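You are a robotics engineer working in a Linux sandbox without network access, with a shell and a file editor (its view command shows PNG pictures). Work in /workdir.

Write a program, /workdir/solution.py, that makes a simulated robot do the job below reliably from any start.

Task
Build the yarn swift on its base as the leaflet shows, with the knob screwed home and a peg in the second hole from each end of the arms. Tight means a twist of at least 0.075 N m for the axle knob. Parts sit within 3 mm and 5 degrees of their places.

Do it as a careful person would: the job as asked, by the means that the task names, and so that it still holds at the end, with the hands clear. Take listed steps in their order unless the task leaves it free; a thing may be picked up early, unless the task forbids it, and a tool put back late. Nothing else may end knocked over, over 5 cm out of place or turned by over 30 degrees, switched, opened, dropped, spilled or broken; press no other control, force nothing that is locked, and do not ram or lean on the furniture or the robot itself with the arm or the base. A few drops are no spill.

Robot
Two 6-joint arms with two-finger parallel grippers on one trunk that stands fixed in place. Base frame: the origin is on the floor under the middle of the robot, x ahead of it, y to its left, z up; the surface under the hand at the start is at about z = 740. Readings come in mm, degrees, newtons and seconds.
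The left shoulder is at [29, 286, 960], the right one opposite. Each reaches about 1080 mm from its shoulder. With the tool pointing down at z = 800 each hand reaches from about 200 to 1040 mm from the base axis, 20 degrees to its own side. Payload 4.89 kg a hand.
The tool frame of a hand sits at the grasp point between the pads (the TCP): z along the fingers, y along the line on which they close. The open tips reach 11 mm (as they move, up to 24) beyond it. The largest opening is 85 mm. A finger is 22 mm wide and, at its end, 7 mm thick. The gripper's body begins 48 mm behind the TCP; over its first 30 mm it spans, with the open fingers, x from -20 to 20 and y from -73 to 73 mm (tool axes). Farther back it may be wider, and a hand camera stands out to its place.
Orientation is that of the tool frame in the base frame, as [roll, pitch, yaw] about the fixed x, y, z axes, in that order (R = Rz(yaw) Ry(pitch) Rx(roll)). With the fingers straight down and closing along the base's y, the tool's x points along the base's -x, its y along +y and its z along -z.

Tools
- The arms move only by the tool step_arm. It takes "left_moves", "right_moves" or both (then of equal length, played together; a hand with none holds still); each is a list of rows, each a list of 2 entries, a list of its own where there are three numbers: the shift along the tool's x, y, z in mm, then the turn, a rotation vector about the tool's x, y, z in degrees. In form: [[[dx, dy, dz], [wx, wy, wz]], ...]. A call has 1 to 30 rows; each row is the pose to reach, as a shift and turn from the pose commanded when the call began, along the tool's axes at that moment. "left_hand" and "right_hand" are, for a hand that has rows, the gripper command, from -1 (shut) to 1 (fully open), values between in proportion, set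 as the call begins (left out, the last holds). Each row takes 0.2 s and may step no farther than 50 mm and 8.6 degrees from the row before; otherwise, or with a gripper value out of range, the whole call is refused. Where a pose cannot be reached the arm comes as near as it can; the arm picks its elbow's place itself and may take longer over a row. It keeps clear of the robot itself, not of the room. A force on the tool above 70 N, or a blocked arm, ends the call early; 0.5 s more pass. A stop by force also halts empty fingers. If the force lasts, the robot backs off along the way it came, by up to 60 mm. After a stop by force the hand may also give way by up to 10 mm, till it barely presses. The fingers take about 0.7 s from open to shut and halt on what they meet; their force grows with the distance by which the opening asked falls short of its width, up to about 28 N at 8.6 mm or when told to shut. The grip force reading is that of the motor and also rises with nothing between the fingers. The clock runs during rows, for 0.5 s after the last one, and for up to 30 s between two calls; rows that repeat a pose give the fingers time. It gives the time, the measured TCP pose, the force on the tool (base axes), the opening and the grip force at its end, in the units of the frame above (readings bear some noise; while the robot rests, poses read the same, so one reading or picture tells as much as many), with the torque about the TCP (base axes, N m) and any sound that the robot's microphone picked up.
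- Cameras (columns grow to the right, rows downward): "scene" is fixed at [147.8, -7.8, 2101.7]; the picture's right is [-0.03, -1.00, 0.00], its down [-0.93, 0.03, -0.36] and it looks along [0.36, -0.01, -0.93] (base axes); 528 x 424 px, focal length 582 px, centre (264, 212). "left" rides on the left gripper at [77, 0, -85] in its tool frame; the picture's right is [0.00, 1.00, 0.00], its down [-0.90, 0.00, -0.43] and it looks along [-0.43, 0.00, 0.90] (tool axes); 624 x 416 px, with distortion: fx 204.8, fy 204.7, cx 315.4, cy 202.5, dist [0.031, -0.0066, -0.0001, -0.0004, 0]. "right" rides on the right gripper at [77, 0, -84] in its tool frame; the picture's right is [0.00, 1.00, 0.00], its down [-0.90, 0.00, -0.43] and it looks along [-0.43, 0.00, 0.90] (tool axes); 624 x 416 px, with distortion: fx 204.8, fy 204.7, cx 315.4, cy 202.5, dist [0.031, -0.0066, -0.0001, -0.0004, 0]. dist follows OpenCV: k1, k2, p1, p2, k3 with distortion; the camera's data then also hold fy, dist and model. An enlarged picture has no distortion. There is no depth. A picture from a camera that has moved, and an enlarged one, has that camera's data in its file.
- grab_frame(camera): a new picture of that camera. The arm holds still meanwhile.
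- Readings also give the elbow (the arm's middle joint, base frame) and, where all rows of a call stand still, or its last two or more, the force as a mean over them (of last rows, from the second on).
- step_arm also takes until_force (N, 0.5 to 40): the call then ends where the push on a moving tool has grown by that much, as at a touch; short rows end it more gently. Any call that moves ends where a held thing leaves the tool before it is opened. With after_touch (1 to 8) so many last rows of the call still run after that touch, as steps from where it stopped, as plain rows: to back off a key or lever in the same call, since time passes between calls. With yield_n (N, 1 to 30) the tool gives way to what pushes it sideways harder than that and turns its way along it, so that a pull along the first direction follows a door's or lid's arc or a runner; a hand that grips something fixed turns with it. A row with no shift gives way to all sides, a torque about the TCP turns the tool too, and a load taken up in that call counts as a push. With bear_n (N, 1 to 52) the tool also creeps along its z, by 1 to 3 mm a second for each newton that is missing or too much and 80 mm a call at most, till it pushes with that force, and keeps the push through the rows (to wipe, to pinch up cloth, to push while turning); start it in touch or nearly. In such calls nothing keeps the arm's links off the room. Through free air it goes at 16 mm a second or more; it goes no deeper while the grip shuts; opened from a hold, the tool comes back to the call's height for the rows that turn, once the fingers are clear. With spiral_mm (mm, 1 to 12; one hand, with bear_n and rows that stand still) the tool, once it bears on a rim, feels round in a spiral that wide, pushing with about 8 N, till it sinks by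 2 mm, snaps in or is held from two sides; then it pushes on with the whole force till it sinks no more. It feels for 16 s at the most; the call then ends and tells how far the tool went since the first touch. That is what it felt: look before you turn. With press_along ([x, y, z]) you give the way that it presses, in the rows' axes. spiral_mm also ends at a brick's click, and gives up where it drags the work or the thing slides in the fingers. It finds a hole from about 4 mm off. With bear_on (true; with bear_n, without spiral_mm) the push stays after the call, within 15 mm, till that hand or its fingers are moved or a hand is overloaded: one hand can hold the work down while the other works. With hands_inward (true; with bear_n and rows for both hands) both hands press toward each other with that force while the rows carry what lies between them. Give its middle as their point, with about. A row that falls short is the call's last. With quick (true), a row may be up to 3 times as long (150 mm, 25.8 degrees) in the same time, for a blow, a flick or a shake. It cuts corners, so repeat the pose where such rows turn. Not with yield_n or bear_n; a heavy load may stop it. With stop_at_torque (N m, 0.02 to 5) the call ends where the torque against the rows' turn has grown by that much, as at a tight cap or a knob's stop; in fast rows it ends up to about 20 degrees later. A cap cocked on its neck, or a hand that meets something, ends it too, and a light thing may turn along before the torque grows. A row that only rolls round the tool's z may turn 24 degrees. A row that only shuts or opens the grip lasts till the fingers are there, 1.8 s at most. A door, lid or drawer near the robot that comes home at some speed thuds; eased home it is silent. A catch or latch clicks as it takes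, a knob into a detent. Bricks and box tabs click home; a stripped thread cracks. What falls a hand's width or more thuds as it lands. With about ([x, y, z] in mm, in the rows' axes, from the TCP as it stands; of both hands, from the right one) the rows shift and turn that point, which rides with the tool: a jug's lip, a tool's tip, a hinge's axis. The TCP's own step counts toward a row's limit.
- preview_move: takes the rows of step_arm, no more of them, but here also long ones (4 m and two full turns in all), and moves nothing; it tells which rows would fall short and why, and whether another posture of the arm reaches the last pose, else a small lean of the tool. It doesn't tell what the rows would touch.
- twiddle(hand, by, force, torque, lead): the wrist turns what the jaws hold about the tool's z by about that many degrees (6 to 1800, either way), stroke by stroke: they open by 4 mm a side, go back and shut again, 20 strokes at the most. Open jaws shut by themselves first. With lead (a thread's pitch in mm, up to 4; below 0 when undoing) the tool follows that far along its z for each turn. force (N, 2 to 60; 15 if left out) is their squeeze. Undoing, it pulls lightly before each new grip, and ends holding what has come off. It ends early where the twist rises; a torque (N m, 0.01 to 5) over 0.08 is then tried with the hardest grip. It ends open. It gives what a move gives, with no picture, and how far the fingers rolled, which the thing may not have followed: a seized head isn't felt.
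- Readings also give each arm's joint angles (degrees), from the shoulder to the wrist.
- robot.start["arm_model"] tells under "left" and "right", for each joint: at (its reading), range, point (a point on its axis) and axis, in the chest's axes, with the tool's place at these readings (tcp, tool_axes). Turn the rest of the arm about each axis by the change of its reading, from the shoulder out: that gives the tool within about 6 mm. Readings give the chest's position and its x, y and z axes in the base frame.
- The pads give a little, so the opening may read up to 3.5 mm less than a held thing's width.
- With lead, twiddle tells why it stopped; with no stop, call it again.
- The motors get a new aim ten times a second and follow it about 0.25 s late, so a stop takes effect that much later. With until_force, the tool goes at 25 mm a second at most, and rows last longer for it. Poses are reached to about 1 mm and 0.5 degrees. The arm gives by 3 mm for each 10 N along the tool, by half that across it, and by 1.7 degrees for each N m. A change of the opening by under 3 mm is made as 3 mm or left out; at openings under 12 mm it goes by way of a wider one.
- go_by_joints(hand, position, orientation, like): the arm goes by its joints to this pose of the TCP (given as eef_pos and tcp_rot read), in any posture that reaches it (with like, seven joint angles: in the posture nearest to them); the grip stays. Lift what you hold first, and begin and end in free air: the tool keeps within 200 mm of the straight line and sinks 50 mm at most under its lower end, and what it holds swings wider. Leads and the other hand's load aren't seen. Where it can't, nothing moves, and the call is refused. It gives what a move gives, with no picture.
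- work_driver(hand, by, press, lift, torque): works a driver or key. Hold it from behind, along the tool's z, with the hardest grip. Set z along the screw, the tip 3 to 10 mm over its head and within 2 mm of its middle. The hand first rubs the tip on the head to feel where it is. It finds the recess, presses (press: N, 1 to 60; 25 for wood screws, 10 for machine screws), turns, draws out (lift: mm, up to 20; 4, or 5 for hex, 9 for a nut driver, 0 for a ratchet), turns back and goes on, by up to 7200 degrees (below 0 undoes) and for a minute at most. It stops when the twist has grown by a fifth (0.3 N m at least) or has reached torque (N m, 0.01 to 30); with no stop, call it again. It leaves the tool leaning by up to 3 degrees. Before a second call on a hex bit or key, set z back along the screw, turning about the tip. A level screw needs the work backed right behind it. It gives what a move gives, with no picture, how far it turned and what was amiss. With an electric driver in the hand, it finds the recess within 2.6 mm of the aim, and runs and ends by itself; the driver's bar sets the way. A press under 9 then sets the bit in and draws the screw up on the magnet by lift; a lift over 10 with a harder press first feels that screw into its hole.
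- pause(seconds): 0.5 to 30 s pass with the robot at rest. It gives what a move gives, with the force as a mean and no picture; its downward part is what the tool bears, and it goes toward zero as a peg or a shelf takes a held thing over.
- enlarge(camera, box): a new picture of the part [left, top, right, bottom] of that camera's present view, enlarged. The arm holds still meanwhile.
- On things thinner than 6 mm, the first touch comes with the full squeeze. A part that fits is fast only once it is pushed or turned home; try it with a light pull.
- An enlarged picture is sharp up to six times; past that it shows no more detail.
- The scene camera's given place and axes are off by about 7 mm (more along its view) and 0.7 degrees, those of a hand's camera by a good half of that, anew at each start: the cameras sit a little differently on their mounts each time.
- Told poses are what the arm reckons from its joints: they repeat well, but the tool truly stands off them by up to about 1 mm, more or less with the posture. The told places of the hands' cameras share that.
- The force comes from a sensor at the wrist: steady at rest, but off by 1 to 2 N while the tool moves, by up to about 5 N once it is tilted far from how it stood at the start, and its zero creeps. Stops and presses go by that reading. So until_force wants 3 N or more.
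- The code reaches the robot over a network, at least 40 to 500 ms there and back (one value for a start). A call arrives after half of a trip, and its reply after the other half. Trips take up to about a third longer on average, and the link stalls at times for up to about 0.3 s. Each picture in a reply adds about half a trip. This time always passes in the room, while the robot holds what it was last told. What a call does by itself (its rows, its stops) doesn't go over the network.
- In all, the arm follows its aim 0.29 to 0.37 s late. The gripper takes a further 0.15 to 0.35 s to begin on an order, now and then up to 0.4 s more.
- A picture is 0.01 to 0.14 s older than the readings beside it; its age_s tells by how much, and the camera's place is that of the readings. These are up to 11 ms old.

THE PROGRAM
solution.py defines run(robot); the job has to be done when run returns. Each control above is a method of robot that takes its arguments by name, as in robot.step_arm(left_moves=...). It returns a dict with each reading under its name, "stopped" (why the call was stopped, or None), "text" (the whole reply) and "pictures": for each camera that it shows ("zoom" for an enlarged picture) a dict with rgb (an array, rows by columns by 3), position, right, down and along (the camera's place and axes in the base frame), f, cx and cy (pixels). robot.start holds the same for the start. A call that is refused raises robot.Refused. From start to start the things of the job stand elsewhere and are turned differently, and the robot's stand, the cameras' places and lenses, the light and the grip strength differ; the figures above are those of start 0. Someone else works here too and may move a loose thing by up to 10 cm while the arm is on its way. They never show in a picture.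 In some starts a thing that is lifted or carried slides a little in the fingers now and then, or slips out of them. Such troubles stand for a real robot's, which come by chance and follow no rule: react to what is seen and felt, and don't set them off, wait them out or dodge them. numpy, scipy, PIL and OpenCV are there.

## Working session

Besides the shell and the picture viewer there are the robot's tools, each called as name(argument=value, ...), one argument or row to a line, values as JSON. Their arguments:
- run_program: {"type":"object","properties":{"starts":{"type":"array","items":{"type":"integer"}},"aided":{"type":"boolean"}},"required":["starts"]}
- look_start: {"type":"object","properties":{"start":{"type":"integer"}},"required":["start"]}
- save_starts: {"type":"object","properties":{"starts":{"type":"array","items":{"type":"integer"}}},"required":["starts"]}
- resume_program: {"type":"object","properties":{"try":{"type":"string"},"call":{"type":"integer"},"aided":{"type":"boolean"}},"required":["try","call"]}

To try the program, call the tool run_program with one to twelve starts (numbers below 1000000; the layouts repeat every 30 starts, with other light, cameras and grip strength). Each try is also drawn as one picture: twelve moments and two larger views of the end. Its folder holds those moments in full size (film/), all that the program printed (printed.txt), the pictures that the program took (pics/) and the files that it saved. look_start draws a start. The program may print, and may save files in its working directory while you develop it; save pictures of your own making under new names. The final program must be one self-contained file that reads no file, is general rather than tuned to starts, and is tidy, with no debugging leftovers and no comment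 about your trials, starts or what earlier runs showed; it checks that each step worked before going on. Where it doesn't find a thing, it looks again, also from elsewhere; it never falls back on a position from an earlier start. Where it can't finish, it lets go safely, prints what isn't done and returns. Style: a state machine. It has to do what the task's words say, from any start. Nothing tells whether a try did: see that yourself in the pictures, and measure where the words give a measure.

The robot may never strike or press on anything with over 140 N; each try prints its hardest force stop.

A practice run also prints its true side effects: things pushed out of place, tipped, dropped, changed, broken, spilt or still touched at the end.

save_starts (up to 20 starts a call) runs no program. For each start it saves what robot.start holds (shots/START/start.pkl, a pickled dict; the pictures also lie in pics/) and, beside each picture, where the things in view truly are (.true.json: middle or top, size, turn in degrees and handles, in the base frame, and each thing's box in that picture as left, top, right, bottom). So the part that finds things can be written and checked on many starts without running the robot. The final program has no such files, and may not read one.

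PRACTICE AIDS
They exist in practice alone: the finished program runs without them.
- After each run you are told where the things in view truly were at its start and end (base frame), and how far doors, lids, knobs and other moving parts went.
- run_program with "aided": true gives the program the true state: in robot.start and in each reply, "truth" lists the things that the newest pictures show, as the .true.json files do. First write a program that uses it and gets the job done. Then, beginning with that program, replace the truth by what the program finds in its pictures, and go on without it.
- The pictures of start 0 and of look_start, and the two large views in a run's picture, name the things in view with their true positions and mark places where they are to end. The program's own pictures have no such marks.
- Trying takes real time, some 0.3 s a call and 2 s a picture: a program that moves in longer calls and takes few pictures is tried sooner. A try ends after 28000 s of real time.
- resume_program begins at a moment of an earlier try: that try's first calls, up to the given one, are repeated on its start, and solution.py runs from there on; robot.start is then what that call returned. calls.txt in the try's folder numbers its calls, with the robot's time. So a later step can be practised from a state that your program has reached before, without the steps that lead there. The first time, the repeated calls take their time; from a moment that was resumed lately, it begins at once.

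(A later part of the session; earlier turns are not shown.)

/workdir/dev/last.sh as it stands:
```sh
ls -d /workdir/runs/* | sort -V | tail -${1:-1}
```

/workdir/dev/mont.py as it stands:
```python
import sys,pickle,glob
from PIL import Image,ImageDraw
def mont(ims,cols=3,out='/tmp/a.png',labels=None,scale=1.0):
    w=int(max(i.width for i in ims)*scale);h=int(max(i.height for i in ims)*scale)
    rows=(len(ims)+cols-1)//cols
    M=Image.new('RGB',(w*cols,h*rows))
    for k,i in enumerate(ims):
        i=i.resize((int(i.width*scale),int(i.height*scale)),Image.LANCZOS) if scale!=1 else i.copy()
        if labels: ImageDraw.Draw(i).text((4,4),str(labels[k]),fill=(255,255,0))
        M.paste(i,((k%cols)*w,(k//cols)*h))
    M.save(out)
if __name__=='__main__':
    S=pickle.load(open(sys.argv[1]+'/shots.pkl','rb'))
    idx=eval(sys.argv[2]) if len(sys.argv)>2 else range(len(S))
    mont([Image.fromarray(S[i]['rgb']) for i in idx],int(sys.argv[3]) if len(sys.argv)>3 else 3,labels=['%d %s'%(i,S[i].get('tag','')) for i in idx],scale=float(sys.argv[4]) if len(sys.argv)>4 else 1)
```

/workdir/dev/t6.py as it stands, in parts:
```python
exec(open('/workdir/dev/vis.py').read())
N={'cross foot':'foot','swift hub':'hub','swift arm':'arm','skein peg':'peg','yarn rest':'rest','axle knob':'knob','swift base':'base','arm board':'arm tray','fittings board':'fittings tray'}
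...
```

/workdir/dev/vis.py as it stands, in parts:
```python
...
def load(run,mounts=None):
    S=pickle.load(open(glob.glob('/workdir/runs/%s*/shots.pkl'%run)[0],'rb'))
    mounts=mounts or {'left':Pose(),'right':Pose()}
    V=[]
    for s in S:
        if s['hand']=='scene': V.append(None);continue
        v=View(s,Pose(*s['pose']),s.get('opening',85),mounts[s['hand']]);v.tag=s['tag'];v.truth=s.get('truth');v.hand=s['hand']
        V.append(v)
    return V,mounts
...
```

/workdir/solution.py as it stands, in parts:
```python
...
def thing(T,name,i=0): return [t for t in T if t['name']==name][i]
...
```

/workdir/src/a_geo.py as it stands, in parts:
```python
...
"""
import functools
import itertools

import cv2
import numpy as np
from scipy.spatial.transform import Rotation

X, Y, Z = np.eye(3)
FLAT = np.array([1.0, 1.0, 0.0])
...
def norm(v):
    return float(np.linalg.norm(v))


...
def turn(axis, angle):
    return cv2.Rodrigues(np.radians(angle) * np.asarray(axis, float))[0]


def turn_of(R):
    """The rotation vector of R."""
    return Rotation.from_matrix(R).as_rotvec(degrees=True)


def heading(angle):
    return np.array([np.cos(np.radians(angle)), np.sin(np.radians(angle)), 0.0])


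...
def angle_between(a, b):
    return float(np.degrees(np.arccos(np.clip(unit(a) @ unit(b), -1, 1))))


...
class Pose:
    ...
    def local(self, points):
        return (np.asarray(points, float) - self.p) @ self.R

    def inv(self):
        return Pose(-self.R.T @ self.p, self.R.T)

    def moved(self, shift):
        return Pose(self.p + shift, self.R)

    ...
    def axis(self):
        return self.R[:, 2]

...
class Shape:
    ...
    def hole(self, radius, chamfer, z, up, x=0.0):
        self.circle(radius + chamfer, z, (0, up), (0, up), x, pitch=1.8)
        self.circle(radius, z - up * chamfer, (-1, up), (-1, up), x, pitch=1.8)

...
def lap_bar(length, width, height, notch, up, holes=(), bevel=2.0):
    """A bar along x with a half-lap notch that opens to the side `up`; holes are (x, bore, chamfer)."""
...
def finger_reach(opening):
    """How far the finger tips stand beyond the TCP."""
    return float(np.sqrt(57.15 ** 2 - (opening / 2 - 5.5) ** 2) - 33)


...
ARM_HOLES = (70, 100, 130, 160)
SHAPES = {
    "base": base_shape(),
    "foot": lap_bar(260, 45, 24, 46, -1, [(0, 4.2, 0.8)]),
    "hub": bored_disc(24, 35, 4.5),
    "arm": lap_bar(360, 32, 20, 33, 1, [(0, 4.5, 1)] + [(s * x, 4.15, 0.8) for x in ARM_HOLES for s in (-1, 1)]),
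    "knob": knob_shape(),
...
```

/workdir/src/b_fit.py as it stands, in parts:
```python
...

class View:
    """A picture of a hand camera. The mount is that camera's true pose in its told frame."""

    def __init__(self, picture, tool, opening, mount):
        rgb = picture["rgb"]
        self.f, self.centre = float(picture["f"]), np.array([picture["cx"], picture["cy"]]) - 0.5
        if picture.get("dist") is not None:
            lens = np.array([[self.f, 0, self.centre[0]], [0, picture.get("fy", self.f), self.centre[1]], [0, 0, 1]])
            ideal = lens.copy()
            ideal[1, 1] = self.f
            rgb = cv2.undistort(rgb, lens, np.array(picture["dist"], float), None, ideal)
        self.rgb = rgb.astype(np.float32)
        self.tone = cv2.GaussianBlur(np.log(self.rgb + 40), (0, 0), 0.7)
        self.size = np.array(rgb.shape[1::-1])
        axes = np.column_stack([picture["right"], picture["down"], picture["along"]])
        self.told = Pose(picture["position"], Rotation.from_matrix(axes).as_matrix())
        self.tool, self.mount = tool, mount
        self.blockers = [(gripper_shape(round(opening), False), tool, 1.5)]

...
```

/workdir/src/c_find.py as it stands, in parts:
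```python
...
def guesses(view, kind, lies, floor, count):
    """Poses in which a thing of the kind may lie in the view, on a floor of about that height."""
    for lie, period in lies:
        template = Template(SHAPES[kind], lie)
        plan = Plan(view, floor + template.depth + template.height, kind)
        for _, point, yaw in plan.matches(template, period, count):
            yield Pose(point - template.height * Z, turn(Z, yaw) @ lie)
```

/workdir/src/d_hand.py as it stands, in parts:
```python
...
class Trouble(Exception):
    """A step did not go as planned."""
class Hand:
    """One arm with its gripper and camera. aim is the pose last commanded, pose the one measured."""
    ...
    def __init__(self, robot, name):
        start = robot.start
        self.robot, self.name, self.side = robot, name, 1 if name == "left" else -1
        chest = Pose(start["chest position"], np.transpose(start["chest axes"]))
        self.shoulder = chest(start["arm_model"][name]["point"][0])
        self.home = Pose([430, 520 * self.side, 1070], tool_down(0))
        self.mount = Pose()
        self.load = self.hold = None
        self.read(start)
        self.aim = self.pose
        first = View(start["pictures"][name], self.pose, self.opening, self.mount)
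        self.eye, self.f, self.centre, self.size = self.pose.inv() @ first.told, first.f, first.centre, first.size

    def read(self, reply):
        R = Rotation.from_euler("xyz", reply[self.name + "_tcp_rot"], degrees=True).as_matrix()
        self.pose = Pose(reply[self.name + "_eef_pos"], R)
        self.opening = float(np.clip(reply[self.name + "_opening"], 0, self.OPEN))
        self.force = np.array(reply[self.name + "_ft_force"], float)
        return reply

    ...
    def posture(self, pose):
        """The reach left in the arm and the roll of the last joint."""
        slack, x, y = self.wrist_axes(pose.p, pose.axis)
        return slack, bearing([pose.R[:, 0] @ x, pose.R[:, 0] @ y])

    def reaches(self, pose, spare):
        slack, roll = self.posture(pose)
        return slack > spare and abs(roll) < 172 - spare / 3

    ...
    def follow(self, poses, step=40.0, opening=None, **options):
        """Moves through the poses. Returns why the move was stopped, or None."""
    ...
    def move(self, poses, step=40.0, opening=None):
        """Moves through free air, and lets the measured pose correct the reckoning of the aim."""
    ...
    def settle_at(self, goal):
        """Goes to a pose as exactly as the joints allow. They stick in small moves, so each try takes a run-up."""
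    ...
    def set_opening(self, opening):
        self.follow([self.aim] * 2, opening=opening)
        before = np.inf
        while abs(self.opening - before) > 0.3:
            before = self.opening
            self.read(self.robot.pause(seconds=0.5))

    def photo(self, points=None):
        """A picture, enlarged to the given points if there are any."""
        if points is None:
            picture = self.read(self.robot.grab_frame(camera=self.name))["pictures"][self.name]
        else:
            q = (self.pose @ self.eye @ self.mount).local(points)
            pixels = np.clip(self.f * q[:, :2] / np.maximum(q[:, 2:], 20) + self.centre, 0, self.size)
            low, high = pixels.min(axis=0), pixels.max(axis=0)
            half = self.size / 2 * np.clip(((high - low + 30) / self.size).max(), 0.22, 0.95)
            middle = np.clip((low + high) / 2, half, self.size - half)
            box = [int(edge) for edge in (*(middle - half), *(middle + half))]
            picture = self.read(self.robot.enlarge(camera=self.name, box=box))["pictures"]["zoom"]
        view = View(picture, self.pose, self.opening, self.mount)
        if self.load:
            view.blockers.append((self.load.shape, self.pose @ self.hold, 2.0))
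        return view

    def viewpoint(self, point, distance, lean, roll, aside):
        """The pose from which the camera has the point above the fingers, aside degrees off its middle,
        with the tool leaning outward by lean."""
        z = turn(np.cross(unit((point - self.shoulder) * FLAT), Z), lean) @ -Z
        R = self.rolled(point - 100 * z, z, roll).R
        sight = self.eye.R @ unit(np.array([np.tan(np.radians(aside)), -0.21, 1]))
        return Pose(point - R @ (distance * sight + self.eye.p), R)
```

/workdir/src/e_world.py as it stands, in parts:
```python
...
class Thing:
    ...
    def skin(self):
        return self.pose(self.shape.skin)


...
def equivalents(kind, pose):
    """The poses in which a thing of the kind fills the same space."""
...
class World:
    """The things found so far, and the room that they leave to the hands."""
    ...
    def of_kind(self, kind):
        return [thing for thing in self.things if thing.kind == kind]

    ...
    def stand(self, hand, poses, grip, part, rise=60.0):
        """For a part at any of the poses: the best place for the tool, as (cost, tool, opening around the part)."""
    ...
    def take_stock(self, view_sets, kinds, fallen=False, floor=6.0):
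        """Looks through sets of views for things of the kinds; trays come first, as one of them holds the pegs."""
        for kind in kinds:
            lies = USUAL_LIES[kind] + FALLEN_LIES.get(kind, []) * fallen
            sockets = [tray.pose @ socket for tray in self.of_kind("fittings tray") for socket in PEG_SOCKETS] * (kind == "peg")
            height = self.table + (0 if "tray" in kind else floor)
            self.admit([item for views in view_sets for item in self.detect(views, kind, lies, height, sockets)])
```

```bash
cd /workdir && cat > src/f_job.py <<'E'


# ---------------------------------------------------------------- the job

STEPS = ([("cross foot", "foot"), ("hub", "hub"), ("lower arm", "arm"), ("upper arm", "arm"), ("knob", "knob")]
         + [(f"peg {n}", "peg") for n in range(1, 5)] + [(f"yarn rest {n}", "rest") for n in range(1, 5)])
FOOT, HUB, LOWER_ARM, UPPER_ARM, KNOB, FIRST_PEG, FIRST_REST = 0, 1, 2, 3, 4, 5, 9
ARM_ANGLE = 45.0
PEG_HOLE = ARM_HOLES[-2]
ARM_MIDDLE = lap_bar(44, 32, 20, 33, 1, [(0, 4.5, 1)])
SEEN = 0.42


class Job:
    """The state machine. Each state is a method that returns the next one."""

    def __init__(self, robot):
        self.robot = robot
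        self.hands = [Hand(robot, "left"), Hand(robot, "right")]
        self.hand = self.hands[0]
        self.world = World()
        self.base = self.part = self.grip = self.tool = None
        self.built, self.holes = [], []
        self.troubles = 0

    def run(self):
        state = self.survey
        while state:
            try:
                state = state()
            except (Trouble, self.robot.Refused) as trouble:
                print(f"{self.step_name}: {trouble}")
                self.troubles += 1
                state = self.recover if self.troubles < 8 else self.give_up

    @property
    def step(self):
        return len(self.built)

    @property
    def step_name(self):
        return STEPS[self.step][0] if self.step < len(STEPS) else "last check"

    # ------------------------------------------------------------ moving and looking

    def use(self, hand):
        if hand is not self.hand:
            self.travel(self.hand.home)
            self.hand = hand
        return hand

    def travel(self, goal, opening=None):
        """Takes the working hand to the goal, as high over the things on the way as is needed."""
        hand, start = self.hand, self.hand.aim
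        best = (-np.inf, None)
        for height in np.arange(min(start.p[2], goal.p[2]), 1140, 15):
            way = hand.way(*(pose.moved(max(height - pose.p[2], 0) * Z) for pose in (start, goal)))
            if best[1] and any(hand.posture(pose)[0] < 3 for pose in way):
                break
            room = min(self.world.room(hand, pose) for pose in way)
            if room > best[0]:
                best = (room, way)
            if room > 14:
                break
        if best[0] < 2:
            raise Trouble("there is no free way for the hand")
        way = best[1]
        rise = [way[0]] * 2 * (way[0].p[2] > start.p[2] + 1)
        sink = [way[-1]] * (way[-1].p[2] > goal.p[2] + 1)
        hand.move([*rise, *way[1:-1], *sink, *sink, goal], opening=opening)

    def view_from(self, point, distance, asides=(-16, 16), rolls=(0, 45, -45, 90, -90, 135, -135), leans=(0, 18, 36)):
        """Poses with a view of the point that the working hand can take."""
        hand = self.hand
        now = hand.posture(hand.aim)[1]
        for farther, lean, roll in itertools.product((0, 50, 110, 180), leans, sorted(rolls, key=lambda r: abs(r - now))):
            poses = [hand.viewpoint(point, distance + farther, lean, roll, aside) for aside in asides]
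            if all(hand.reaches(pose, 12) and self.world.room(hand, pose) > 20 for pose in poses):
                return sorted(poses, key=lambda pose: norm(pose.p - hand.aim.p))
        return []

    def look(self, poses, points):
        views = []
        for pose in poses:
            self.travel(pose)
            views.append(self.hand.photo(points))
        if not views:
            raise Trouble("there is no place to look from")
        return views

    def look_at(self, thing):
        size = thing.skin.max(axis=0) - thing.skin.min(axis=0)
        return self.look(self.view_from(thing.pose.p, 165 + 0.3 * norm(size)), thing.pose.p + 1.15 * (thing.skin - thing.pose.p))

    def look_around(self, point):
        """Two wide views of the table round a point."""
        point = point * FLAT + (self.world.table + 20) * Z
        poses = self.view_from(point, 350, (-9, 9), rolls=(0,))
        return self.look(poses, point + np.array([[x, y, 0] for x in (-210, 210) for y in (-210, 210)]))

    def refit(self, thing, views, spread, reach=4.0, guesses=()):
        """Measures a thing anew in the views. Tells whether it is there."""
        others = self.world.near(thing.pose.p, thing, self.hand.load)
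        fit = max((fit_pose(views, thing.shape, guess, spread, reach, others) for guess in (thing.pose, *guesses)),
                  key=lambda fit: fit.score)
        if fit.score < SEEN or fit.points < 20:
            return False
        if thing is self.base:
            for part in self.built:
                part.pose = fit.pose @ thing.pose.inv() @ part.pose
        thing.pose = fit.pose
        return True

    def measure_hold(self):
        """Measures where the load sits in the fingers; it may have slid."""
        hand, shape = self.hand, self.hand.load.shape
        believed = hand.pose @ hand.hold
        near = shape.skin[np.linalg.norm(hand.hold(shape.skin), axis=1) < 125]
        view = hand.photo(believed.p + 1.2 * (believed(near) - believed.p))
        view.blockers.pop()
        steady = fit_pose([view], shape, believed, [0.7, 0.7, 0.7, 0.4, 0.6, 0.4], 2.0, frame=hand.pose.R)
        pivot = (finger_reach(hand.opening) - 8) * Z
        slides = [Pose(pivot + [x, 0, z], turn(Y, pitch)) @ Pose(-pivot) for x in (0, -7, 7) for z in (0, -6, 6) for pitch in (0, -9, 9)]
        slid = max((fit_pose([view], shape, hand.pose @ slide @ hand.hold, [5, 1.5, 5, 1, 8, 1], 4.0, frame=hand.pose.R)
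                    for slide in slides), key=lambda fit: fit.score)
        fit = slid if slid.score > steady.score + 0.025 else steady
        if fit.score < SEEN:
            raise Trouble("the part is not seen where it should be in the fingers")
        hand.hold = hand.pose.inv() @ fit.pose

    # ------------------------------------------------------------ where the parts go

    def seat(self, step):
        """The pose in which the part of a step ends, the thing that guides it there, and how far it slides on that."""
        base = Pose(self.base.pose.p, turn(Z, self.base.pose.yaw))
        if step >= FIRST_REST:
            peg = self.built[step - 4]
            return peg.pose @ Pose(-32 * Z), peg, 95
        if step >= FIRST_PEG:
            arm, x = self.holes[step - FIRST_PEG]
            return Pose(arm.pose(x * X) + 49 * Z), arm, 17
        if step == UPPER_ARM:
            return Pose(base(57 * Z), turn(Z, self.built[LOWER_ARM].pose.yaw + 90) @ OVERTURNED), self.base, 33
        height, yaw = {FOOT: (0, 90), HUB: (29.5, 0), LOWER_ARM: (57, ARM_ANGLE), KNOB: (78, 0)}[step]
        pose = base @ Pose(height * Z, turn(Z, yaw))
        return pose, self.base, base(80 * Z)[2] - pose(SHAPES[STEPS[step][1]].skin)[:, 2].min()

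    def plan(self, hands, parts):
        """The best (cost, hand, part, grip) to take one of the parts to the present step's seat."""
        seat, _, slide = self.seat(self.step)
        best = (np.inf, None, None, None)
        for hand, grip in itertools.product(hands, GRIPS[parts[0].kind]):
            if grip.cost >= best[0]:
                continue
            put = self.world.stand(hand, equivalents(parts[0].kind, seat), grip, None, slide + 22)[0]
            for part in parts:
                if grip.cost + put < best[0]:
                    cost = grip.cost + put + self.world.stand(hand, equivalents(part.kind, part.pose), grip, part)[0]
                    cost += norm(part.pose.p - hand.shoulder) / 300
                    if cost < best[0]:
                        best = (cost, hand, part, grip)
        return best

    def loose(self, kind):
        return [thing for thing in self.world.of_kind(kind) if thing not in self.built]

    # ------------------------------------------------------------ states

    def survey(self):
        """Finds the base, calibrates both cameras on it and takes stock of the table on either side."""
        self.hand = self.hands[1]
        self.travel(self.hand.home, Hand.OPEN)
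        self.hand = self.hands[0]
        self.find_base()
        view_sets = []
        for hand in self.hands:
            if self.use(hand) is not self.hands[0] and not self.calibrate(self.base):
                raise Trouble("the second camera does not see the base")
            view_sets.append(self.look_around(self.base.pose.p + [-10, 320 * hand.side, 0]))
        self.world.take_stock(view_sets, COUNTS)
        return self.choose

    def find_base(self):
        self.world.things.clear()
        for x, y in ((700, 0), (600, 0), (820, 0), (700, 250), (700, -250)):
            views = self.look(self.view_from(np.array([x, y, TABLE]), 380, (0,), rolls=(0,)), None)
            fits = [fit_pose(views, SHAPES["base"], guess, [8, 8, 8, 1, 1, 4], 6) for guess in guesses(views[0], "base", USUAL_LIES["base"], TABLE, 3)]
            for fit in sorted(fits, key=lambda fit: -fit.score)[:2]:
                self.base = Thing("base", fit.pose)
                if fit.score > 0.35 and self.calibrate(self.base):
                    self.world.things.append(self.base)
                    self.world.table, self.world.back = self.base.pose.p[2] - 12, self.base.pose.p[0] + 185
                    return
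        raise Trouble("the base is not found")

    def calibrate(self, base):
        """Fits the working hand's camera mount, and with it the base, to views from four sides."""
        hand, point = self.hand, base.pose(20 * Z)
        poses = [pose for rolls, leans in (((-80, -50), (0, 18, 36)), ((0,), (0, 18)), ((0,), (30, 42)), ((80, 50), (0, 18, 36)))
                 for pose in self.view_from(point, 270, (0,), rolls, leans)]
        views = self.look(poses, base.skin)
        if len(views) > 2:
            for reach in (12, 4):
                hand.mount.p, hand.mount.R = np.zeros(3), np.eye(3)
                fit = fit_pose(views, base.shape, base.pose, [12, 12, 3, 0.3, 0.3, 5], reach + 4, calibrate=True)
                if fit.score > 0.52:
                    base.pose = fit.pose
                    return True
        hand.mount.p, hand.mount.R = np.zeros(3), np.eye(3)
        return False

    def choose(self):
        """Picks the part and the hand for the next step."""
        if self.step == len(STEPS):
            return self.finish
        if self.step == FIRST_PEG:
            self.holes = sorted(((self.built[n], x) for n in (LOWER_ARM, UPPER_ARM) for x in (-PEG_HOLE, PEG_HOLE)),
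                                key=lambda hole: -norm(hole[0].pose(hole[1] * X) - self.hands[1].shoulder))
        parts = self.loose(STEPS[self.step][1])
        if not parts:
            return self.search
        cost, hand, self.part, self.grip = self.plan(self.hands, parts)
        if hand is None:
            raise Trouble("no grip takes the part to its place")
        self.use(hand)
        return self.inspect

    def inspect(self):
        """Measures the part from close by."""
        part = self.part
        views = self.look_at(part)
        if not self.refit(part, views, [4, 4, 4, 6, 6, 4]):
            self.world.things.remove(part)
            self.world.take_stock([views], [part.kind], fallen=True)
            if not self.loose(part.kind):
                return self.search
            return self.choose
        if part.kind == "arm":
            part.pose = max((part.pose, part.pose @ Pose(R=OVERTURNED)),
                            key=lambda pose: fit_pose(views, ARM_MIDDLE, pose, [0.2] * 6, 1.0).score)
        _, hand, _, self.grip = self.plan([self.hand], [part])
        return self.grasp if hand else self.choose

    def search(self):
        """Looks for a missing part, first where it was last seen, then all over the table."""
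        kind = STEPS[self.step][1]
        places = [self.part.pose.p] if self.part and self.part.kind == kind else []
        places += [self.base.pose.p + [x, y, 0] for x in (0, -110) for y in (-320, 320, 0, -520, 520)]
        for place in places:
            self.use(self.hands[int(place[1] < self.base.pose.p[1])])
            self.world.take_stock([self.look_around(place)], ["fittings tray"] * (kind == "peg") + [kind], fallen=True)
            if self.loose(kind):
                return self.choose
        raise Trouble("the part is not found")

    def grasp(self):
        """Takes the part, after a last look whether it is still there."""
        hand, part, grip = self.hand, self.part, self.grip
        _, tool, opening = self.world.stand(hand, equivalents(part.kind, part.pose), grip, part)
        self.travel(tool.moved(-45 * tool.axis), opening)
        before = part.pose
        if not self.refit(part, [hand.photo(part.skin)], [3, 3, 0.3, 0.3, 0.3, 2], 3.0) or norm(part.pose.p - before.p) > 2.5:
            return self.inspect
        tool = tool.moved((part.pose(before.local(tool.p)) - tool.p) * FLAT)
        if hand.follow([tool.moved(-35 * tool.axis), tool, tool], 5, until_force=7):
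            raise Trouble("the fingers met something on the way down")
        hand.set_opening(0)
        if abs(hand.opening - grip.width) > 4:
            raise Trouble(f"the fingers shut to {hand.opening:.0f} mm on a part of {grip.width} mm")
        hand.load, hand.hold = part, hand.pose.inv() @ part.pose.moved((hand.pose.R[:, 1] @ (hand.pose(tool.local(part.pose.p)) - part.pose.p)) * hand.pose.R[:, 1])
        hand.move([hand.aim.moved(25 * Z)], 8)
        hand.move([hand.aim.moved(35 * Z)], 15)
        self.measure_hold()
        return self.align

    def tool_at_seat(self):
        hand = self.hand
        seat, _, slide = self.seat(self.step)
        grip = copy.copy(self.grip)
        grip.tool = hand.hold.inv()
        poses = equivalents(self.part.kind, seat)
        if self.tool:
            poses = [min(poses, key=lambda pose: norm(turn_of((pose @ grip.tool).R @ self.tool.R.T)))]
            return poses[0] @ grip.tool
        tool = self.world.stand(hand, poses, grip, self.part, slide + 22)[1]
        if tool is None:
            raise Trouble("the part cannot be set in as it is held")
        return tool

    def align(self):
        """Measures the guide from both sides of the load, then holds the load just over it."""
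        hand = self.hand
        self.tool = None
        self.tool = self.tool_at_seat()
        seat, guide, slide = self.seat(self.step)
        over = self.tool.moved((slide + 20) * Z)
        sides = [over.moved(side * over.R[:, 1] * FLAT) for side in (-45, 45)]
        sides = [next((p for p in (pose, pose.moved((over.p - pose.p) * 0.6)) if hand.reaches(p, 4)), over) for pose in sides]
        top = seat.p + slide * Z + seat(self.part.shape.skin)[:, 2].min() * Z - seat.p[2] * Z
        cover = guide.skin[np.linalg.norm(guide.skin - top, axis=1) < (100 if guide.kind != "base" else 170)]
        views = self.look(sorted(sides, key=lambda pose: norm(pose.p - hand.aim.p)), cover)
        spread = {"base": [3, 3, 1.5, 0.2, 0.2, 2], "arm": [3, 3, 1.5, 0.7, 0.7, 2], "peg": [3, 3, 1, 1.5, 1.5, 1]}[guide.kind]
        if not self.refit(guide, views, spread):
            raise Trouble(f"the {guide.kind} is not where it was")
        if self.step == UPPER_ARM and not self.refit(self.built[LOWER_ARM], views, [1, 1, 1, 0.7, 0.7, 3]):
            raise Trouble("the lower arm is not where it was")
        self.travel(self.tool_at_seat().moved((slide + 12) * Z))
        self.measure_hold()
        self.tool = self.tool_at_seat()
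        seat = self.seat(self.step)[0]
        hand.settle_at(self.tool.moved((slide + 4) * seat.axis * np.sign(seat.axis[2])))
        return self.insert

    def insert(self):
        """Lowers the part by touch. Where it catches, it is tried a little to each side."""
        hand = self.hand
        seat, _, slide = self.seat(self.step)
        up = seat.axis * np.sign(seat.axis[2])
        wanted = 9.0 if self.step == KNOB else 0.0
        line = hand.aim.moved(-(hand.pose.p[2] - self.tool.p[2]) * up)
        nudges = [np.zeros(3)] + [r * heading(a + 45 * n) for n, r in enumerate((0.7, 1.3)) for a in (0, 180, 90, 270)]
        tried, lowest = 0, np.inf
        while tried < len(nudges):
            aside = line.moved(nudges[tried])
            if tried:
                hand.follow([aside.moved((hand.pose.p[2] - self.tool.p[2] + 2.5) * up)] * 2)
            hand.follow([aside.moved((wanted - 4) * up)], 3, until_force=5)
            short = hand.pose.p[2] - self.tool.p[2]
            if short < wanted + 1.3:
                return self.screw if self.step == KNOB else self.release
            if short < lowest - 2 and tried:
                line, tried = aside, 0
            tried, lowest = tried + 1, min(short, lowest)
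        raise Trouble(f"the part catches {short:.0f} mm over its seat")

    def screw(self):
        """Turns the knob until it is tight."""
        hand = self.hand
        hand.load = None
        for _ in range(5):
            reply = hand.read(self.robot.twiddle(hand=hand.name, by=1080, force=15, torque=0.12, lead=1.25))
            hand.aim = hand.pose
            if reply["stopped"] and "torque" in reply["stopped"]:
                return self.release
        raise Trouble("the knob does not get tight")

    def release(self):
        hand = self.hand
        hand.load, self.part.pose = None, self.seat(self.step)[0]
        hand.set_opening(self.grip.width + 16)
        hand.move([hand.aim.moved(-45 * hand.aim.axis)], 15)
        return self.check

    def check(self):
        """Looks whether the part sits where it belongs."""
        part = self.part
        views = self.look_at(part)
        if not self.refit(part, views, [3, 3, 3, 3, 3, 3]):
            raise Trouble("the part is not seen in its place")
        seat = self.seat(self.step)[0]
        off, lean = part.pose.p - seat.p, angle_between(part.pose.axis, seat.axis)
        if norm(off[:2]) > 4 or abs(off[2]) > 2 or lean > 4:
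            raise Trouble(f"the part sits {norm(off):.1f} mm and {lean:.0f} degrees off its place")
        self.built.append(part)
        self.troubles = 0
        return self.choose

    def recover(self):
        return self.give_up

    def finish(self):
        self.travel(self.hand.home)
        print("The yarn swift is built.")

    def give_up(self):
        print("Not done: " + ", ".join(name for name, _ in STEPS[self.step:]))


def run(robot):
    Job(robot).run()
E
sed -i 's/^import functools/import copy\nimport functools/' src/a_geo.py
cat > dev/hook.py <<'E'


# ======================= dev hook (not part of the final program)
import pickle as _pk, time as _tm, traceback as _tb, builtins as _bi
np.set_printoptions(precision=2, suppress=True, linewidth=200)
_LOG = []; _SHOTS = []; _ST = dict(calls=0, truth={}, state='', clock=0, job=None)
_N = {'cross foot':'foot','swift hub':'hub','swift arm':'arm','skein peg':'peg','yarn rest':'rest','axle knob':'knob','swift base':'base','arm board':'arm tray','fittings board':'fittings tray'}
def _log(*a): _LOG.append('[%d %.0fs] ' % (_ST['calls'], _ST['clock']) + ' '.join(str(x) for x in a))
def _ps(p): return '%s y%.1f ax%s%s' % (p.p, p.yaw, np.round(np.degrees(p.axis[:2]), 1), 'v' if p.axis[2] < 0 else '')
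def _tr(kind, p):
    c = [t for t in _ST['truth'].get(kind, [])]
    if not c: return ''
    t = min(c, key=lambda t: norm(np.array(t['centre']) - p))
    return 'T%s y%s t%s' % (np.round(p - np.array(t['centre']) + (34 * Z if kind == 'base' else 0), 1), t['yaw'], t['tilt'])
class _Robot:
    def __init__(s, r): s.r = r; s.start = r.start; s.Refused = r.Refused
    def __getattr__(s, name):
        f = getattr(s.r, name)
        def g(**kw):
            _ST['calls'] += 1
            try: r = f(**kw)
            except Exception as e:
                _log('REFUSED', name, e); raise
            _ST['clock'] = r.get('clock', 0)
            if r.get('truth'):
                d = {}
                for t in r['truth']: d.setdefault(_N.get(t['name']), []).append(t)
                _ST['truth'].update(d)
            h = kw.get('hand') or kw.get('camera') or ('left' if 'left_moves' in kw else 'right' if 'right_moves' in kw else _ST['job'].hand.name)
            extra = [l for l in r['text'].split('\n') if l and not l.startswith(('left', 'right', 'chest', 'clock', 'stopped', 'picture'))] if name not in ('enlarge', 'grab_frame') else []
            if r['stopped'] or extra or any(k in kw for k in ('until_force', 'bear_n')):
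                _log('  .', name, {k: v for k, v in kw.items() if 'moves' not in k}, r[h + '_eef_pos'], 'F', r[h + '_ft_force'], 'T', r[h + '_wrist_torque'], 'op', r[h + '_opening'], (r['stopped'] or '')[:60], extra or '')
            if name in ('enlarge', 'grab_frame'):
                H = [x for x in _ST['job'].hands if x.name == h][0]
                pic = dict(r['pictures']['zoom' if name == 'enlarge' else h])
                R = Rotation.from_euler('xyz', r[h + '_tcp_rot'], degrees=True).as_matrix()
                pic['jpg'] = cv2.imencode('.jpg', pic.pop('rgb'), [1, 97, cv2.IMWRITE_JPEG_SAMPLING_FACTOR, cv2.IMWRITE_JPEG_SAMPLING_FACTOR_444])[1]
                pic.update(pose=(np.array(r[h + '_eef_pos'], float), R), opening=r[h + '_opening'], hand=h, tag='%s/%s' % (_ST['job'].step_name, _ST['state']), truth=r.get('truth'),
                           mount=(H.mount.p, H.mount.R), world=[(t.kind, t.pose.p, t.pose.R) for t in _ST['job'].world.things], hold=H.load and (H.load.kind, H.hold.p, H.hold.R))
                _SHOTS.append(pic)
            return r
        return g
def _wrap(cls, name, after=None, state=False):
    if not hasattr(cls, name): return
    f = getattr(cls, name)
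    def g(s, *a, **k):
        if state: _ST['state'] = name; _log('==', s.step_name, name, s.hand.name, 'pic', len(_SHOTS))
        old = after and after(s, a, None, None)
        r = f(s, *a, **k)
        if after: after(s, a, r, old or True)
        return r
    g.__name__ = name
    setattr(cls, name, g)
_FITS = []
_fp = fit_pose
def fit_pose(*a, **k):
    f = _fp(*a, **k); _FITS.append(f); return f
def _refit(s, a, r, old):
    if old is None: _FITS.clear(); return a[0].pose
    f = max(_FITS, key=lambda f: f.score)
    _log('  refit', a[0].kind, r, 's%.2f n%d' % (f.score, f.points), _ps(f.pose), 'd', f.pose.p - old.p, _tr(a[0].kind, f.pose.p))
def _hold(s, a, r, old):
    if old is None: _FITS.clear(); return s.hand.hold
    h = s.hand; f = max(_FITS[1:] or _FITS, key=lambda f: f.score); w = h.pose.inv() @ f.pose
    _log('  hold s%.2f/%.2f' % (_FITS[0].score, f.score), h.hold.p, 'd', h.hold.p - old.p, turn_of(h.hold.R @ old.R.T), 'alt', w.p - old.p, turn_of(w.R @ old.R.T), _tr(h.load.kind, (h.pose @ h.hold).p))
def _cal(s, a, r, old):
    if old is None: _FITS.clear(); return
    _log('  calibrate', r, [round(f.score, 2) for f in _FITS], _ps(a[0].pose), s.hand.mount.p, turn_of(s.hand.mount.R))
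def _plan(s, a, r, old):
    if old is not None and r[1]: _log('  plan %.2f' % r[0], r[1].name, r[2].kind, _ps(r[2].pose), 'grip', GRIPS[r[2].kind].index(r[3]))
def _stock(s, a, r, old):
    if old is None: return [list(s.things)]
    _log('  stock', a[1], '; '.join('%s %s' % (t.kind, _ps(t.pose)) for t in s.things if t not in old[0]))
def _settle(s, a, r, old):
    if old is None: return [_ST['calls']]
    _log('  settle x%d' % (_ST['calls'] - old[0]), 'goal', a[0].p, 'miss', s.pose.p - a[0].p, turn_of(s.pose.R @ a[0].R.T), 'slack/roll', np.array(s.posture(s.pose)))
_wrap(Job, 'refit', _refit); _wrap(Job, 'measure_hold', _hold); _wrap(Job, 'calibrate', _cal); _wrap(Job, 'plan', _plan); _wrap(World, 'take_stock', _stock); _wrap(Hand, 'settle_at', _settle)
for _n in 'survey choose inspect search grasp align insert screw release check recover finish give_up set_down turn_arms review hand_over find_guide'.split(): _wrap(Job, _n, state=True)
def print(*a):
    _log('PRINT', *a); _bi.print(*[str(x)[:150] for x in a])
def run(robot):
    t = _tm.time(); job = _ST['job'] = Job(_Robot(robot))
    try:
        if '_custom' in globals(): _custom(job)
        else: job.run()
    except Exception: _log(_tb.format_exc()); _bi.print(_tb.format_exc()[-600:])
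    finally:
        _log('real %.0f s cpu %.0f s pics %d' % (_tm.time() - t, _tm.process_time(), len(_SHOTS)))
        open('log.txt', 'w').write('\n'.join(_LOG) + '\n'); _pk.dump(_SHOTS, open('shots.pkl', 'wb'))
E
cat > dev/build.sh <<'E'
#!/bin/sh
cd /workdir
if [ "$1" = final ]; then cat src/*.py > solution.py; else cat src/*.py dev/hook.py $1 > solution.py; fi
python -c "import ast;ast.parse(open('solution.py').read())" && wc -l solution.py
E
chmod +x dev/build.sh; dev/build.sh; df -h /workdir | tail -1; du -sh runs
```

```text
1304 solution.py
/dev/vda        252G  1.8G   80G   3% /
303M	runs
```

run_program(
  starts=[0],
  aided=true,
)

```text
start 0: the program ran to its end; ended at 0 s after 0 calls; force stops 0; side effects: none; picture: runs/012_start0/film.png
truly, at the start (base frame, mm): cross foot middle [612.0, 218.0, 760.0], turned 5.0 degrees; swift hub middle [502.0, -303.0, 765.0], turned -44.0 degrees; swift arm middle [647.0, 288.0, 758.0], turned 5.0 degrees; swift arm middle [641.0, 351.0, 758.0], turned 5.0 degrees; skein peg middle [732.0, -300.0, 807.0], turned -88.0 degrees; yarn rest middle [604.0, -315.0, 755.0], turned 96.0 degrees; skein peg middle [734.0, -346.0, 807.0], turned -88.0 degrees; yarn rest middle [594.0, -415.0, 755.0], turned -88.0 degrees; skein peg middle [736.0, -392.0, 807.0], turned -88.0 degrees; yarn rest middle [659.0, -332.0, 755.0], turned -88.0 degrees; skein peg middle [738.0, -438.0, 807.0], turned -88.0 degrees; yarn rest middle [662.0, -412.0, 755.0], turned -88.0 degrees; axle knob middle [522.0, -423.0, 758.0], turned -88.0 degrees; fittings board middle [620.0, -374.0, 754.0], turned -88.0 degrees; arm board middle [647.0, 283.0, 746.0], turned -85.0 degrees; swift base middle [652.0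, -50.0, 786.0], turned -90.0 degrees
truly, at the end (base frame, mm): cross foot middle [612.0, 218.0, 760.0], turned 5.0 degrees; swift hub middle [502.0, -303.0, 765.0], turned -44.0 degrees; swift arm middle [647.0, 288.0, 758.0], turned 5.0 degrees; swift arm middle [641.0, 351.0, 758.0], turned 5.0 degrees; skein peg middle [732.0, -300.0, 807.0], turned -88.0 degrees; yarn rest middle [604.0, -315.0, 755.0], turned 96.0 degrees; skein peg middle [734.0, -346.0, 807.0], turned -88.0 degrees; yarn rest middle [594.0, -415.0, 755.0], turned -88.0 degrees; skein peg middle [736.0, -392.0, 807.0], turned -88.0 degrees; yarn rest middle [659.0, -332.0, 755.0], turned -88.0 degrees; skein peg middle [738.0, -438.0, 807.0], turned -88.0 degrees; yarn rest middle [662.0, -412.0, 755.0], turned -88.0 degrees; axle knob middle [522.0, -423.0, 758.0], turned -88.0 degrees; fittings board middle [620.0, -374.0, 754.0], turned -88.0 degrees; arm board middle [647.0, 283.0, 746.0], turned -85.0 degrees; swift base middle [652.0, -50.0, 786.0], turned -90.0 degrees
Traceback (most recent call last):
  File "solution.py", line 1300, in run
    else: job.run()
          ~~~~~~~^^
  File "solution.py", line 865, in run
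    state = state()
  File "solution.py", line 1264, in g
    r = f(s, *a, **k)
  File "solution.py", line 1007, in survey
    self.travel(self.hand.home, Hand.OPEN)
    ~~~~~~~~~~~^^^^^^^^^^^^^^^^^^^^^^^^^^^
  File "solution.py", line 903, in travel
    rise = [way[0]] * 2 * (way[0].p[2] > start.p[2] + 1)
           ~~~~~~~~~~~~~^~~~~~~~~~~~~~~~~~~~~~~~~~~~~~~~
TypeError: can't multiply sequence by non-int of type 'numpy.bool'
```

```bash
cd /workdir && python - <<'E'
s=open('src/f_job.py').read()
s=s.replace("""        rise = [way[0]] * 2 * (way[0].p[2] > start.p[2] + 1)
        sink = [way[-1]] * (way[-1].p[2] > goal.p[2] + 1)
        hand.move([*rise, *way[1:-1], *sink, *sink, goal], opening=opening)
""","""        rise = [way[0]] * 2 if way[0].p[2] > start.p[2] + 1 else []
        sink = [way[-1]] * 2 if way[-1].p[2] > goal.p[2] + 1 else []
        hand.move([*rise, *way[1:-1], *sink, goal], opening=opening)
""")
open('src/f_job.py','w').write(s)
E
dev/build.sh
```

```text
1304 solution.py
```

run_program(
  starts=[0],
  aided=true,
)

```text
start 0: the program ran to its end; ended at 5 s after 3 calls; force stops 0; side effects: none; picture: runs/013_start0/film.png
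truly, at the start (base frame, mm): cross foot middle [612.0, 218.0, 760.0], turned 5.0 degrees; swift hub middle [502.0, -303.0, 765.0], turned -44.0 degrees; swift arm middle [647.0, 288.0, 758.0], turned 5.0 degrees; swift arm middle [641.0, 351.0, 758.0], turned 5.0 degrees; skein peg middle [732.0, -300.0, 807.0], turned -88.0 degrees; yarn rest middle [604.0, -315.0, 755.0], turned 96.0 degrees; skein peg middle [734.0, -346.0, 807.0], turned -88.0 degrees; yarn rest middle [594.0, -415.0, 755.0], turned -88.0 degrees; skein peg middle [736.0, -392.0, 807.0], turned -88.0 degrees; yarn rest middle [659.0, -332.0, 755.0], turned -88.0 degrees; skein peg middle [738.0, -438.0, 807.0], turned -88.0 degrees; yarn rest middle [662.0, -412.0, 755.0], turned -88.0 degrees; axle knob middle [522.0, -423.0, 758.0], turned -88.0 degrees; fittings board middle [620.0, -374.0, 754.0], turned -88.0 degrees; arm board middle [647.0, 283.0, 746.0], turned -85.0 degrees; swift base middle [652.0, -50.0, 786.0], turned -90.0 degrees
truly, at the end (base frame, mm): cross foot middle [612.0, 218.0, 760.0], turned 5.0 degrees; swift hub middle [502.0, -303.0, 765.0], turned -44.0 degrees; swift arm middle [647.0, 288.0, 758.0], turned 5.0 degrees; swift arm middle [641.0, 351.0, 758.0], turned 5.0 degrees; skein peg middle [732.0, -300.0, 807.0], turned -88.0 degrees; yarn rest middle [604.0, -315.0, 755.0], turned 96.0 degrees; skein peg middle [734.0, -346.0, 807.0], turned -88.0 degrees; yarn rest middle [594.0, -415.0, 755.0], turned -88.0 degrees; skein peg middle [736.0, -392.0, 807.0], turned -88.0 degrees; yarn rest middle [659.0, -332.0, 755.0], turned -88.0 degrees; skein peg middle [738.0, -438.0, 807.0], turned -88.0 degrees; yarn rest middle [662.0, -412.0, 755.0],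 turned -88.0 degrees; axle knob middle [522.0, -423.0, 758.0], turned -88.0 degrees; swift base middle [652.0, -50.0, 786.0], turned -90.0 degrees; swift leaflet middle [943.0, -118.0, 873.0], turned -87.0 degrees; arm board middle [647.0, 283.0, 746.0], turned -85.0 degrees
views = self.look(self.view_from(np.array([x, y, TABLE]), 380, (0,), rolls=(0,)), None)
  File "solution.py", line 921, in look
    views.append(self.hand.photo(points))
                 ~~~~~~~~~~~~~~~^^^^^^^^
  File "solution.py", line 662, in photo
    picture = self.read(self.robot.grab_frame(camera=self.name))["pictures"][self.name]
                        ~~~~~~~~~~~~~~~~~~~~~^^^^^^^^^^^^^^^^^^
  File "solution.py", line 1251, in g
    R = Rotation.from_euler('xyz', r[h + '_tcp_rot'], degrees=True).as_matrix()
                                   ~^^^^^^^^^^^^^^^^
KeyError: 'left_tcp_rot'
```

```bash
cd /workdir && cut -c1-260 $(dev/last.sh)/log.txt | head -90
```

```text
[0 0s] == cross foot survey left pic 0
[3 0s] Traceback (most recent call last):
  File "solution.py", line 1300, in run
    else: job.run()
          ~~~~~~~^^
  File "solution.py", line 865, in run
    state = state()
  File "solution.py", line 1264, in g
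    r = f(s, *a, **k)
  File "solution.py", line 1009, in survey
    self.find_base()
    ~~~~~~~~~~~~~~^^
  File "solution.py", line 1021, in find_base
    views = self.look(self.view_from(np.array([x, y, TABLE]), 380, (0,), rolls=(0,)), None)
  File "solution.py", line 921, in look
    views.append(self.hand.photo(points))
                 ~~~~~~~~~~~~~~~^^^^^^^^
  File "solution.py", line 662, in photo
    picture = self.read(self.robot.grab_frame(camera=self.name))["pictures"][self.name]
                        ~~~~~~~~~~~~~~~~~~~~~^^^^^^^^^^^^^^^^^^
  File "solution.py", line 1251, in g
    R = Rotation.from_euler('xyz', r[h + '_tcp_rot'], degrees=True).as_matrix()
                                   ~^^^^^^^^^^^^^^^^
KeyError: 'left_tcp_rot'

[3 0s] real 3 s cpu 0 s pics 0
```

```bash
cd /workdir && python - <<'E'
exec(open('dev/vis.py').read())
V,m=load('011_start44')
for v in V[0:1]+V[2:9]:
    e=v.tool.inv()@v.told; print(e.p,turn_of(e.R),v.centre,v.f)
S=pickle.load(open('runs/011_start44/shots.pkl','rb'));print({k:v for k,v in S[3].items() if k not in('rgb','truth')})
E
python - <<'E'
s=open('/workdir/src/d_hand.py').read()
s=s.replace('self.read(self.robot.grab_frame(camera=self.name))','self.robot.grab_frame(camera=self.name)').replace('self.read(self.robot.enlarge(camera=self.name, box=box))','self.robot.enlarge(camera=self.name, box=box)')
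open('/workdir/src/d_hand.py','w').write(s)
s=open('/workdir/dev/hook.py').read()
s=s.replace("                R = Rotation.from_euler('xyz', r[h + '_tcp_rot'], degrees=True).as_matrix()\n","")
s=s.replace("pose=(np.array(r[h + '_eef_pos'], float), R), opening=r[h + '_opening']","pose=(H.pose.p, H.pose.R), opening=H.opening")
s=s.replace("r.get('clock', 0)","r.get('clock', _ST['clock'])")
open('/workdir/dev/hook.py','w').write(s)
E
dev/build.sh
```

```text
[ 77.9   -0.65 -84.2 ] [-19.98 -19.9   88.33] [314.9 202. ] 204.8
[ 78.21  -0.13 -83.99] [-19.99 -20.09  88.28] [314.9 202. ] 204.8
[ 78.3   -0.13 -83.88] [-19.98 -20.08  88.29] [311.6 287.4] 309.9
[ 77.64   0.69 -85.19] [-19.95 -19.89  88.43] [310.2 287. ] 311.0
[ 77.72  -0.76 -84.52] [-19.93 -19.99  88.29] [358.1 264.3] 411.2
[ 77.77   0.59 -84.62] [-20.01 -19.96  88.28] [354.5 335.6] 413.5
[ 75.97  -0.96 -84.98] [-19.95 -19.99  88.2 ] [296.5 244.6] 410.7
[ 77.51  -0.88 -84.81] [-19.87 -19.92  88.39] [358.2 274.1] 411.5
{'position': array([ 749.2,  228.7, 1118.2]), 'right': array([-0.,  1.,  0.]), 'down': array([0.94, 0.  , 0.34]), 'along': array([ 0.34,  0.  , -0.94]), 'f': 309.9, 'cx': 312.1, 'cy': 287.9, 'age_s': 0.047, 'pose': (array([ 819.1,  229.1, 1027.2]), array([[-1. , -0. , -0.1],
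       [-0. ,  1. ,  0. ],
       [ 0.1,  0. , -1. ]])), 'opening': 85.2, 'hand': 'left', 'tag': 'side', 'box': [np.float64(107.69107440239964), np.float64(8.997740530843288), np.float64(523.6910744023996), np.float64(286.3310738641766)]}
1303 solution.py
```

```bash
cd /workdir && python - <<'E'
s=open('/workdir/src/d_hand.py').read()
s=s.replace("""        view = View(picture, self.pose, self.opening, self.mount)
        if self.load:
""","""        self.pose = camera_pose(picture) @ self.eye.inv()
        view = View(picture, self.pose, self.opening, self.mount)
        if self.load:
""")
s=s.replace("""        first = View(start["pictures"][name], self.pose, self.opening, self.mount)
        self.eye, self.f, self.centre, self.size = self.pose.inv() @ first.told, first.f, first.centre, first.size
""","""        picture = start["pictures"][name]
        self.eye = self.pose.inv() @ camera_pose(picture)
        self.f, self.centre, self.size = picture["f"], np.array([picture["cx"], picture["cy"]]), np.array(picture["rgb"].shape[1::-1])
""")
open('/workdir/src/d_hand.py','w').write(s)
s=open('/workdir/src/b_fit.py').read()
s=s.replace("""        axes = np.column_stack([picture["right"], picture["down"], picture["along"]])
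        self.told = Pose(picture["position"], Rotation.from_matrix(axes).as_matrix())
        self.tool, self.mount = tool, mount
""","""        self.told, self.mount = camera_pose(picture), mount
""").replace("class View:",'''def camera_pose(picture):
    axes = np.column_stack([picture["right"], picture["down"], picture["along"]])
    return Pose(picture["position"], Rotation.from_matrix(axes).as_matrix())


class View:''')
open('/workdir/src/b_fit.py','w').write(s)
s=open('/workdir/dev/hook.py').read()
s=s.replace("                pic.update(pose=(H.pose.p, H.pose.R)","                tp = camera_pose(pic) @ H.eye.inv()\n                if _VERB: _log('    pic creep', tp.p - H.pose.p, 'vs aim', tp.p - H.aim.p, turn_of(tp.R @ H.aim.R.T))\n                pic.update(pose=(tp.p, tp.R)").replace("_LOG = [];","_VERB = True; _LOG = [];")
open('/workdir/dev/hook.py','w').write(s)
s=open('/workdir/dev/vis.py').read()
s=s.replace("        v=View(s,Pose(*s['pose']),s.get('opening',85),mounts[s['hand']]);","        if 'jpg' in s: s['rgb']=cv2.imdecode(s['jpg'],1)\n        v=View(s,Pose(*s['pose']),s.get('opening',85),Pose(*s['mount']) if 'mount' in s else mounts[s['hand']]);v.tool=Pose(*s['pose']);v.s=s;")
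open('/workdir/dev/vis.py','w').write(s)
s=open('/workdir/dev/mont.py').read()
s=s.replace("    idx=eval","    import cv2\n    for x in S:\n        if 'jpg' in x: x['rgb']=cv2.imdecode(x['jpg'],1)\n    idx=eval")
open('/workdir/dev/mont.py','w').write(s)
E
dev/build.sh
```

```text
1310 solution.py
```

run_program(
  starts=[0],
  aided=true,
)

```text
start 0: the program ran to its end; ended at 188 s after 95 calls; force stops 0; side effects: none; picture: runs/014_start0/film.png
truly, at the start (base frame, mm): cross foot middle [612.0, 218.0, 760.0], turned 5.0 degrees; swift hub middle [502.0, -303.0, 765.0], turned -44.0 degrees; swift arm middle [647.0, 288.0, 758.0], turned 5.0 degrees; swift arm middle [641.0, 351.0, 758.0], turned 5.0 degrees; skein peg middle [732.0, -300.0, 807.0], turned -88.0 degrees; yarn rest middle [604.0, -315.0, 755.0], turned 96.0 degrees; skein peg middle [734.0, -346.0, 807.0], turned -88.0 degrees; yarn rest middle [594.0, -415.0, 755.0], turned -88.0 degrees; skein peg middle [736.0, -392.0, 807.0], turned -88.0 degrees; yarn rest middle [659.0, -332.0, 755.0], turned -88.0 degrees; skein peg middle [738.0, -438.0, 807.0], turned -88.0 degrees; yarn rest middle [662.0, -412.0, 755.0], turned -88.0 degrees; axle knob middle [522.0, -423.0, 758.0], turned -88.0 degrees; fittings board middle [620.0, -374.0, 754.0], turned -88.0 degrees; arm board middle [647.0, 283.0, 746.0], turned -85.0 degrees; swift base middle [652.0, -50.0, 786.0], turned -90.0 degrees
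truly, at the end (base frame, mm): cross foot middle [652.0, -50.0, 752.0], turned 0.0 degrees; swift hub middle [652.0, -49.0, 781.0], turned -17.0 degrees; swift arm middle [647.0, 288.0, 758.0], turned 5.0 degrees; swift arm middle [641.0, 351.0, 758.0], turned 5.0 degrees; skein peg middle [732.0, -300.0, 807.0], turned -88.0 degrees; yarn rest middle [604.0, -315.0, 755.0], turned 96.0 degrees; skein peg middle [734.0, -346.0, 807.0], turned -88.0 degrees; yarn rest middle [594.0, -415.0, 755.0], turned -88.0 degrees; skein peg middle [736.0, -392.0, 807.0], turned -88.0 degrees; yarn rest middle [659.0, -332.0, 755.0], turned -88.0 degrees; skein peg middle [738.0, -438.0, 807.0], turned -88.0 degrees; yarn rest middle [662.0, -412.0, 755.0], turned -88.0 degrees; axle knob middle [522.0, -423.0, 758.0], turned -88.0 degrees; swift base middle [652.0, -49.0, 786.0], turned -90.0 degrees; swift leaflet middle [943.0, -118.0, 873.0], turned -87.0 degrees; fittings board middle [620.0, -374.0, 754.0], turned -88.0 degrees
lower arm: no grip takes the part to its place
Not done: lower arm, upper arm, knob, peg 1, peg 2, peg 3, peg 4, yarn rest 1, yarn rest 2, yarn rest 3, yarn rest 4
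```

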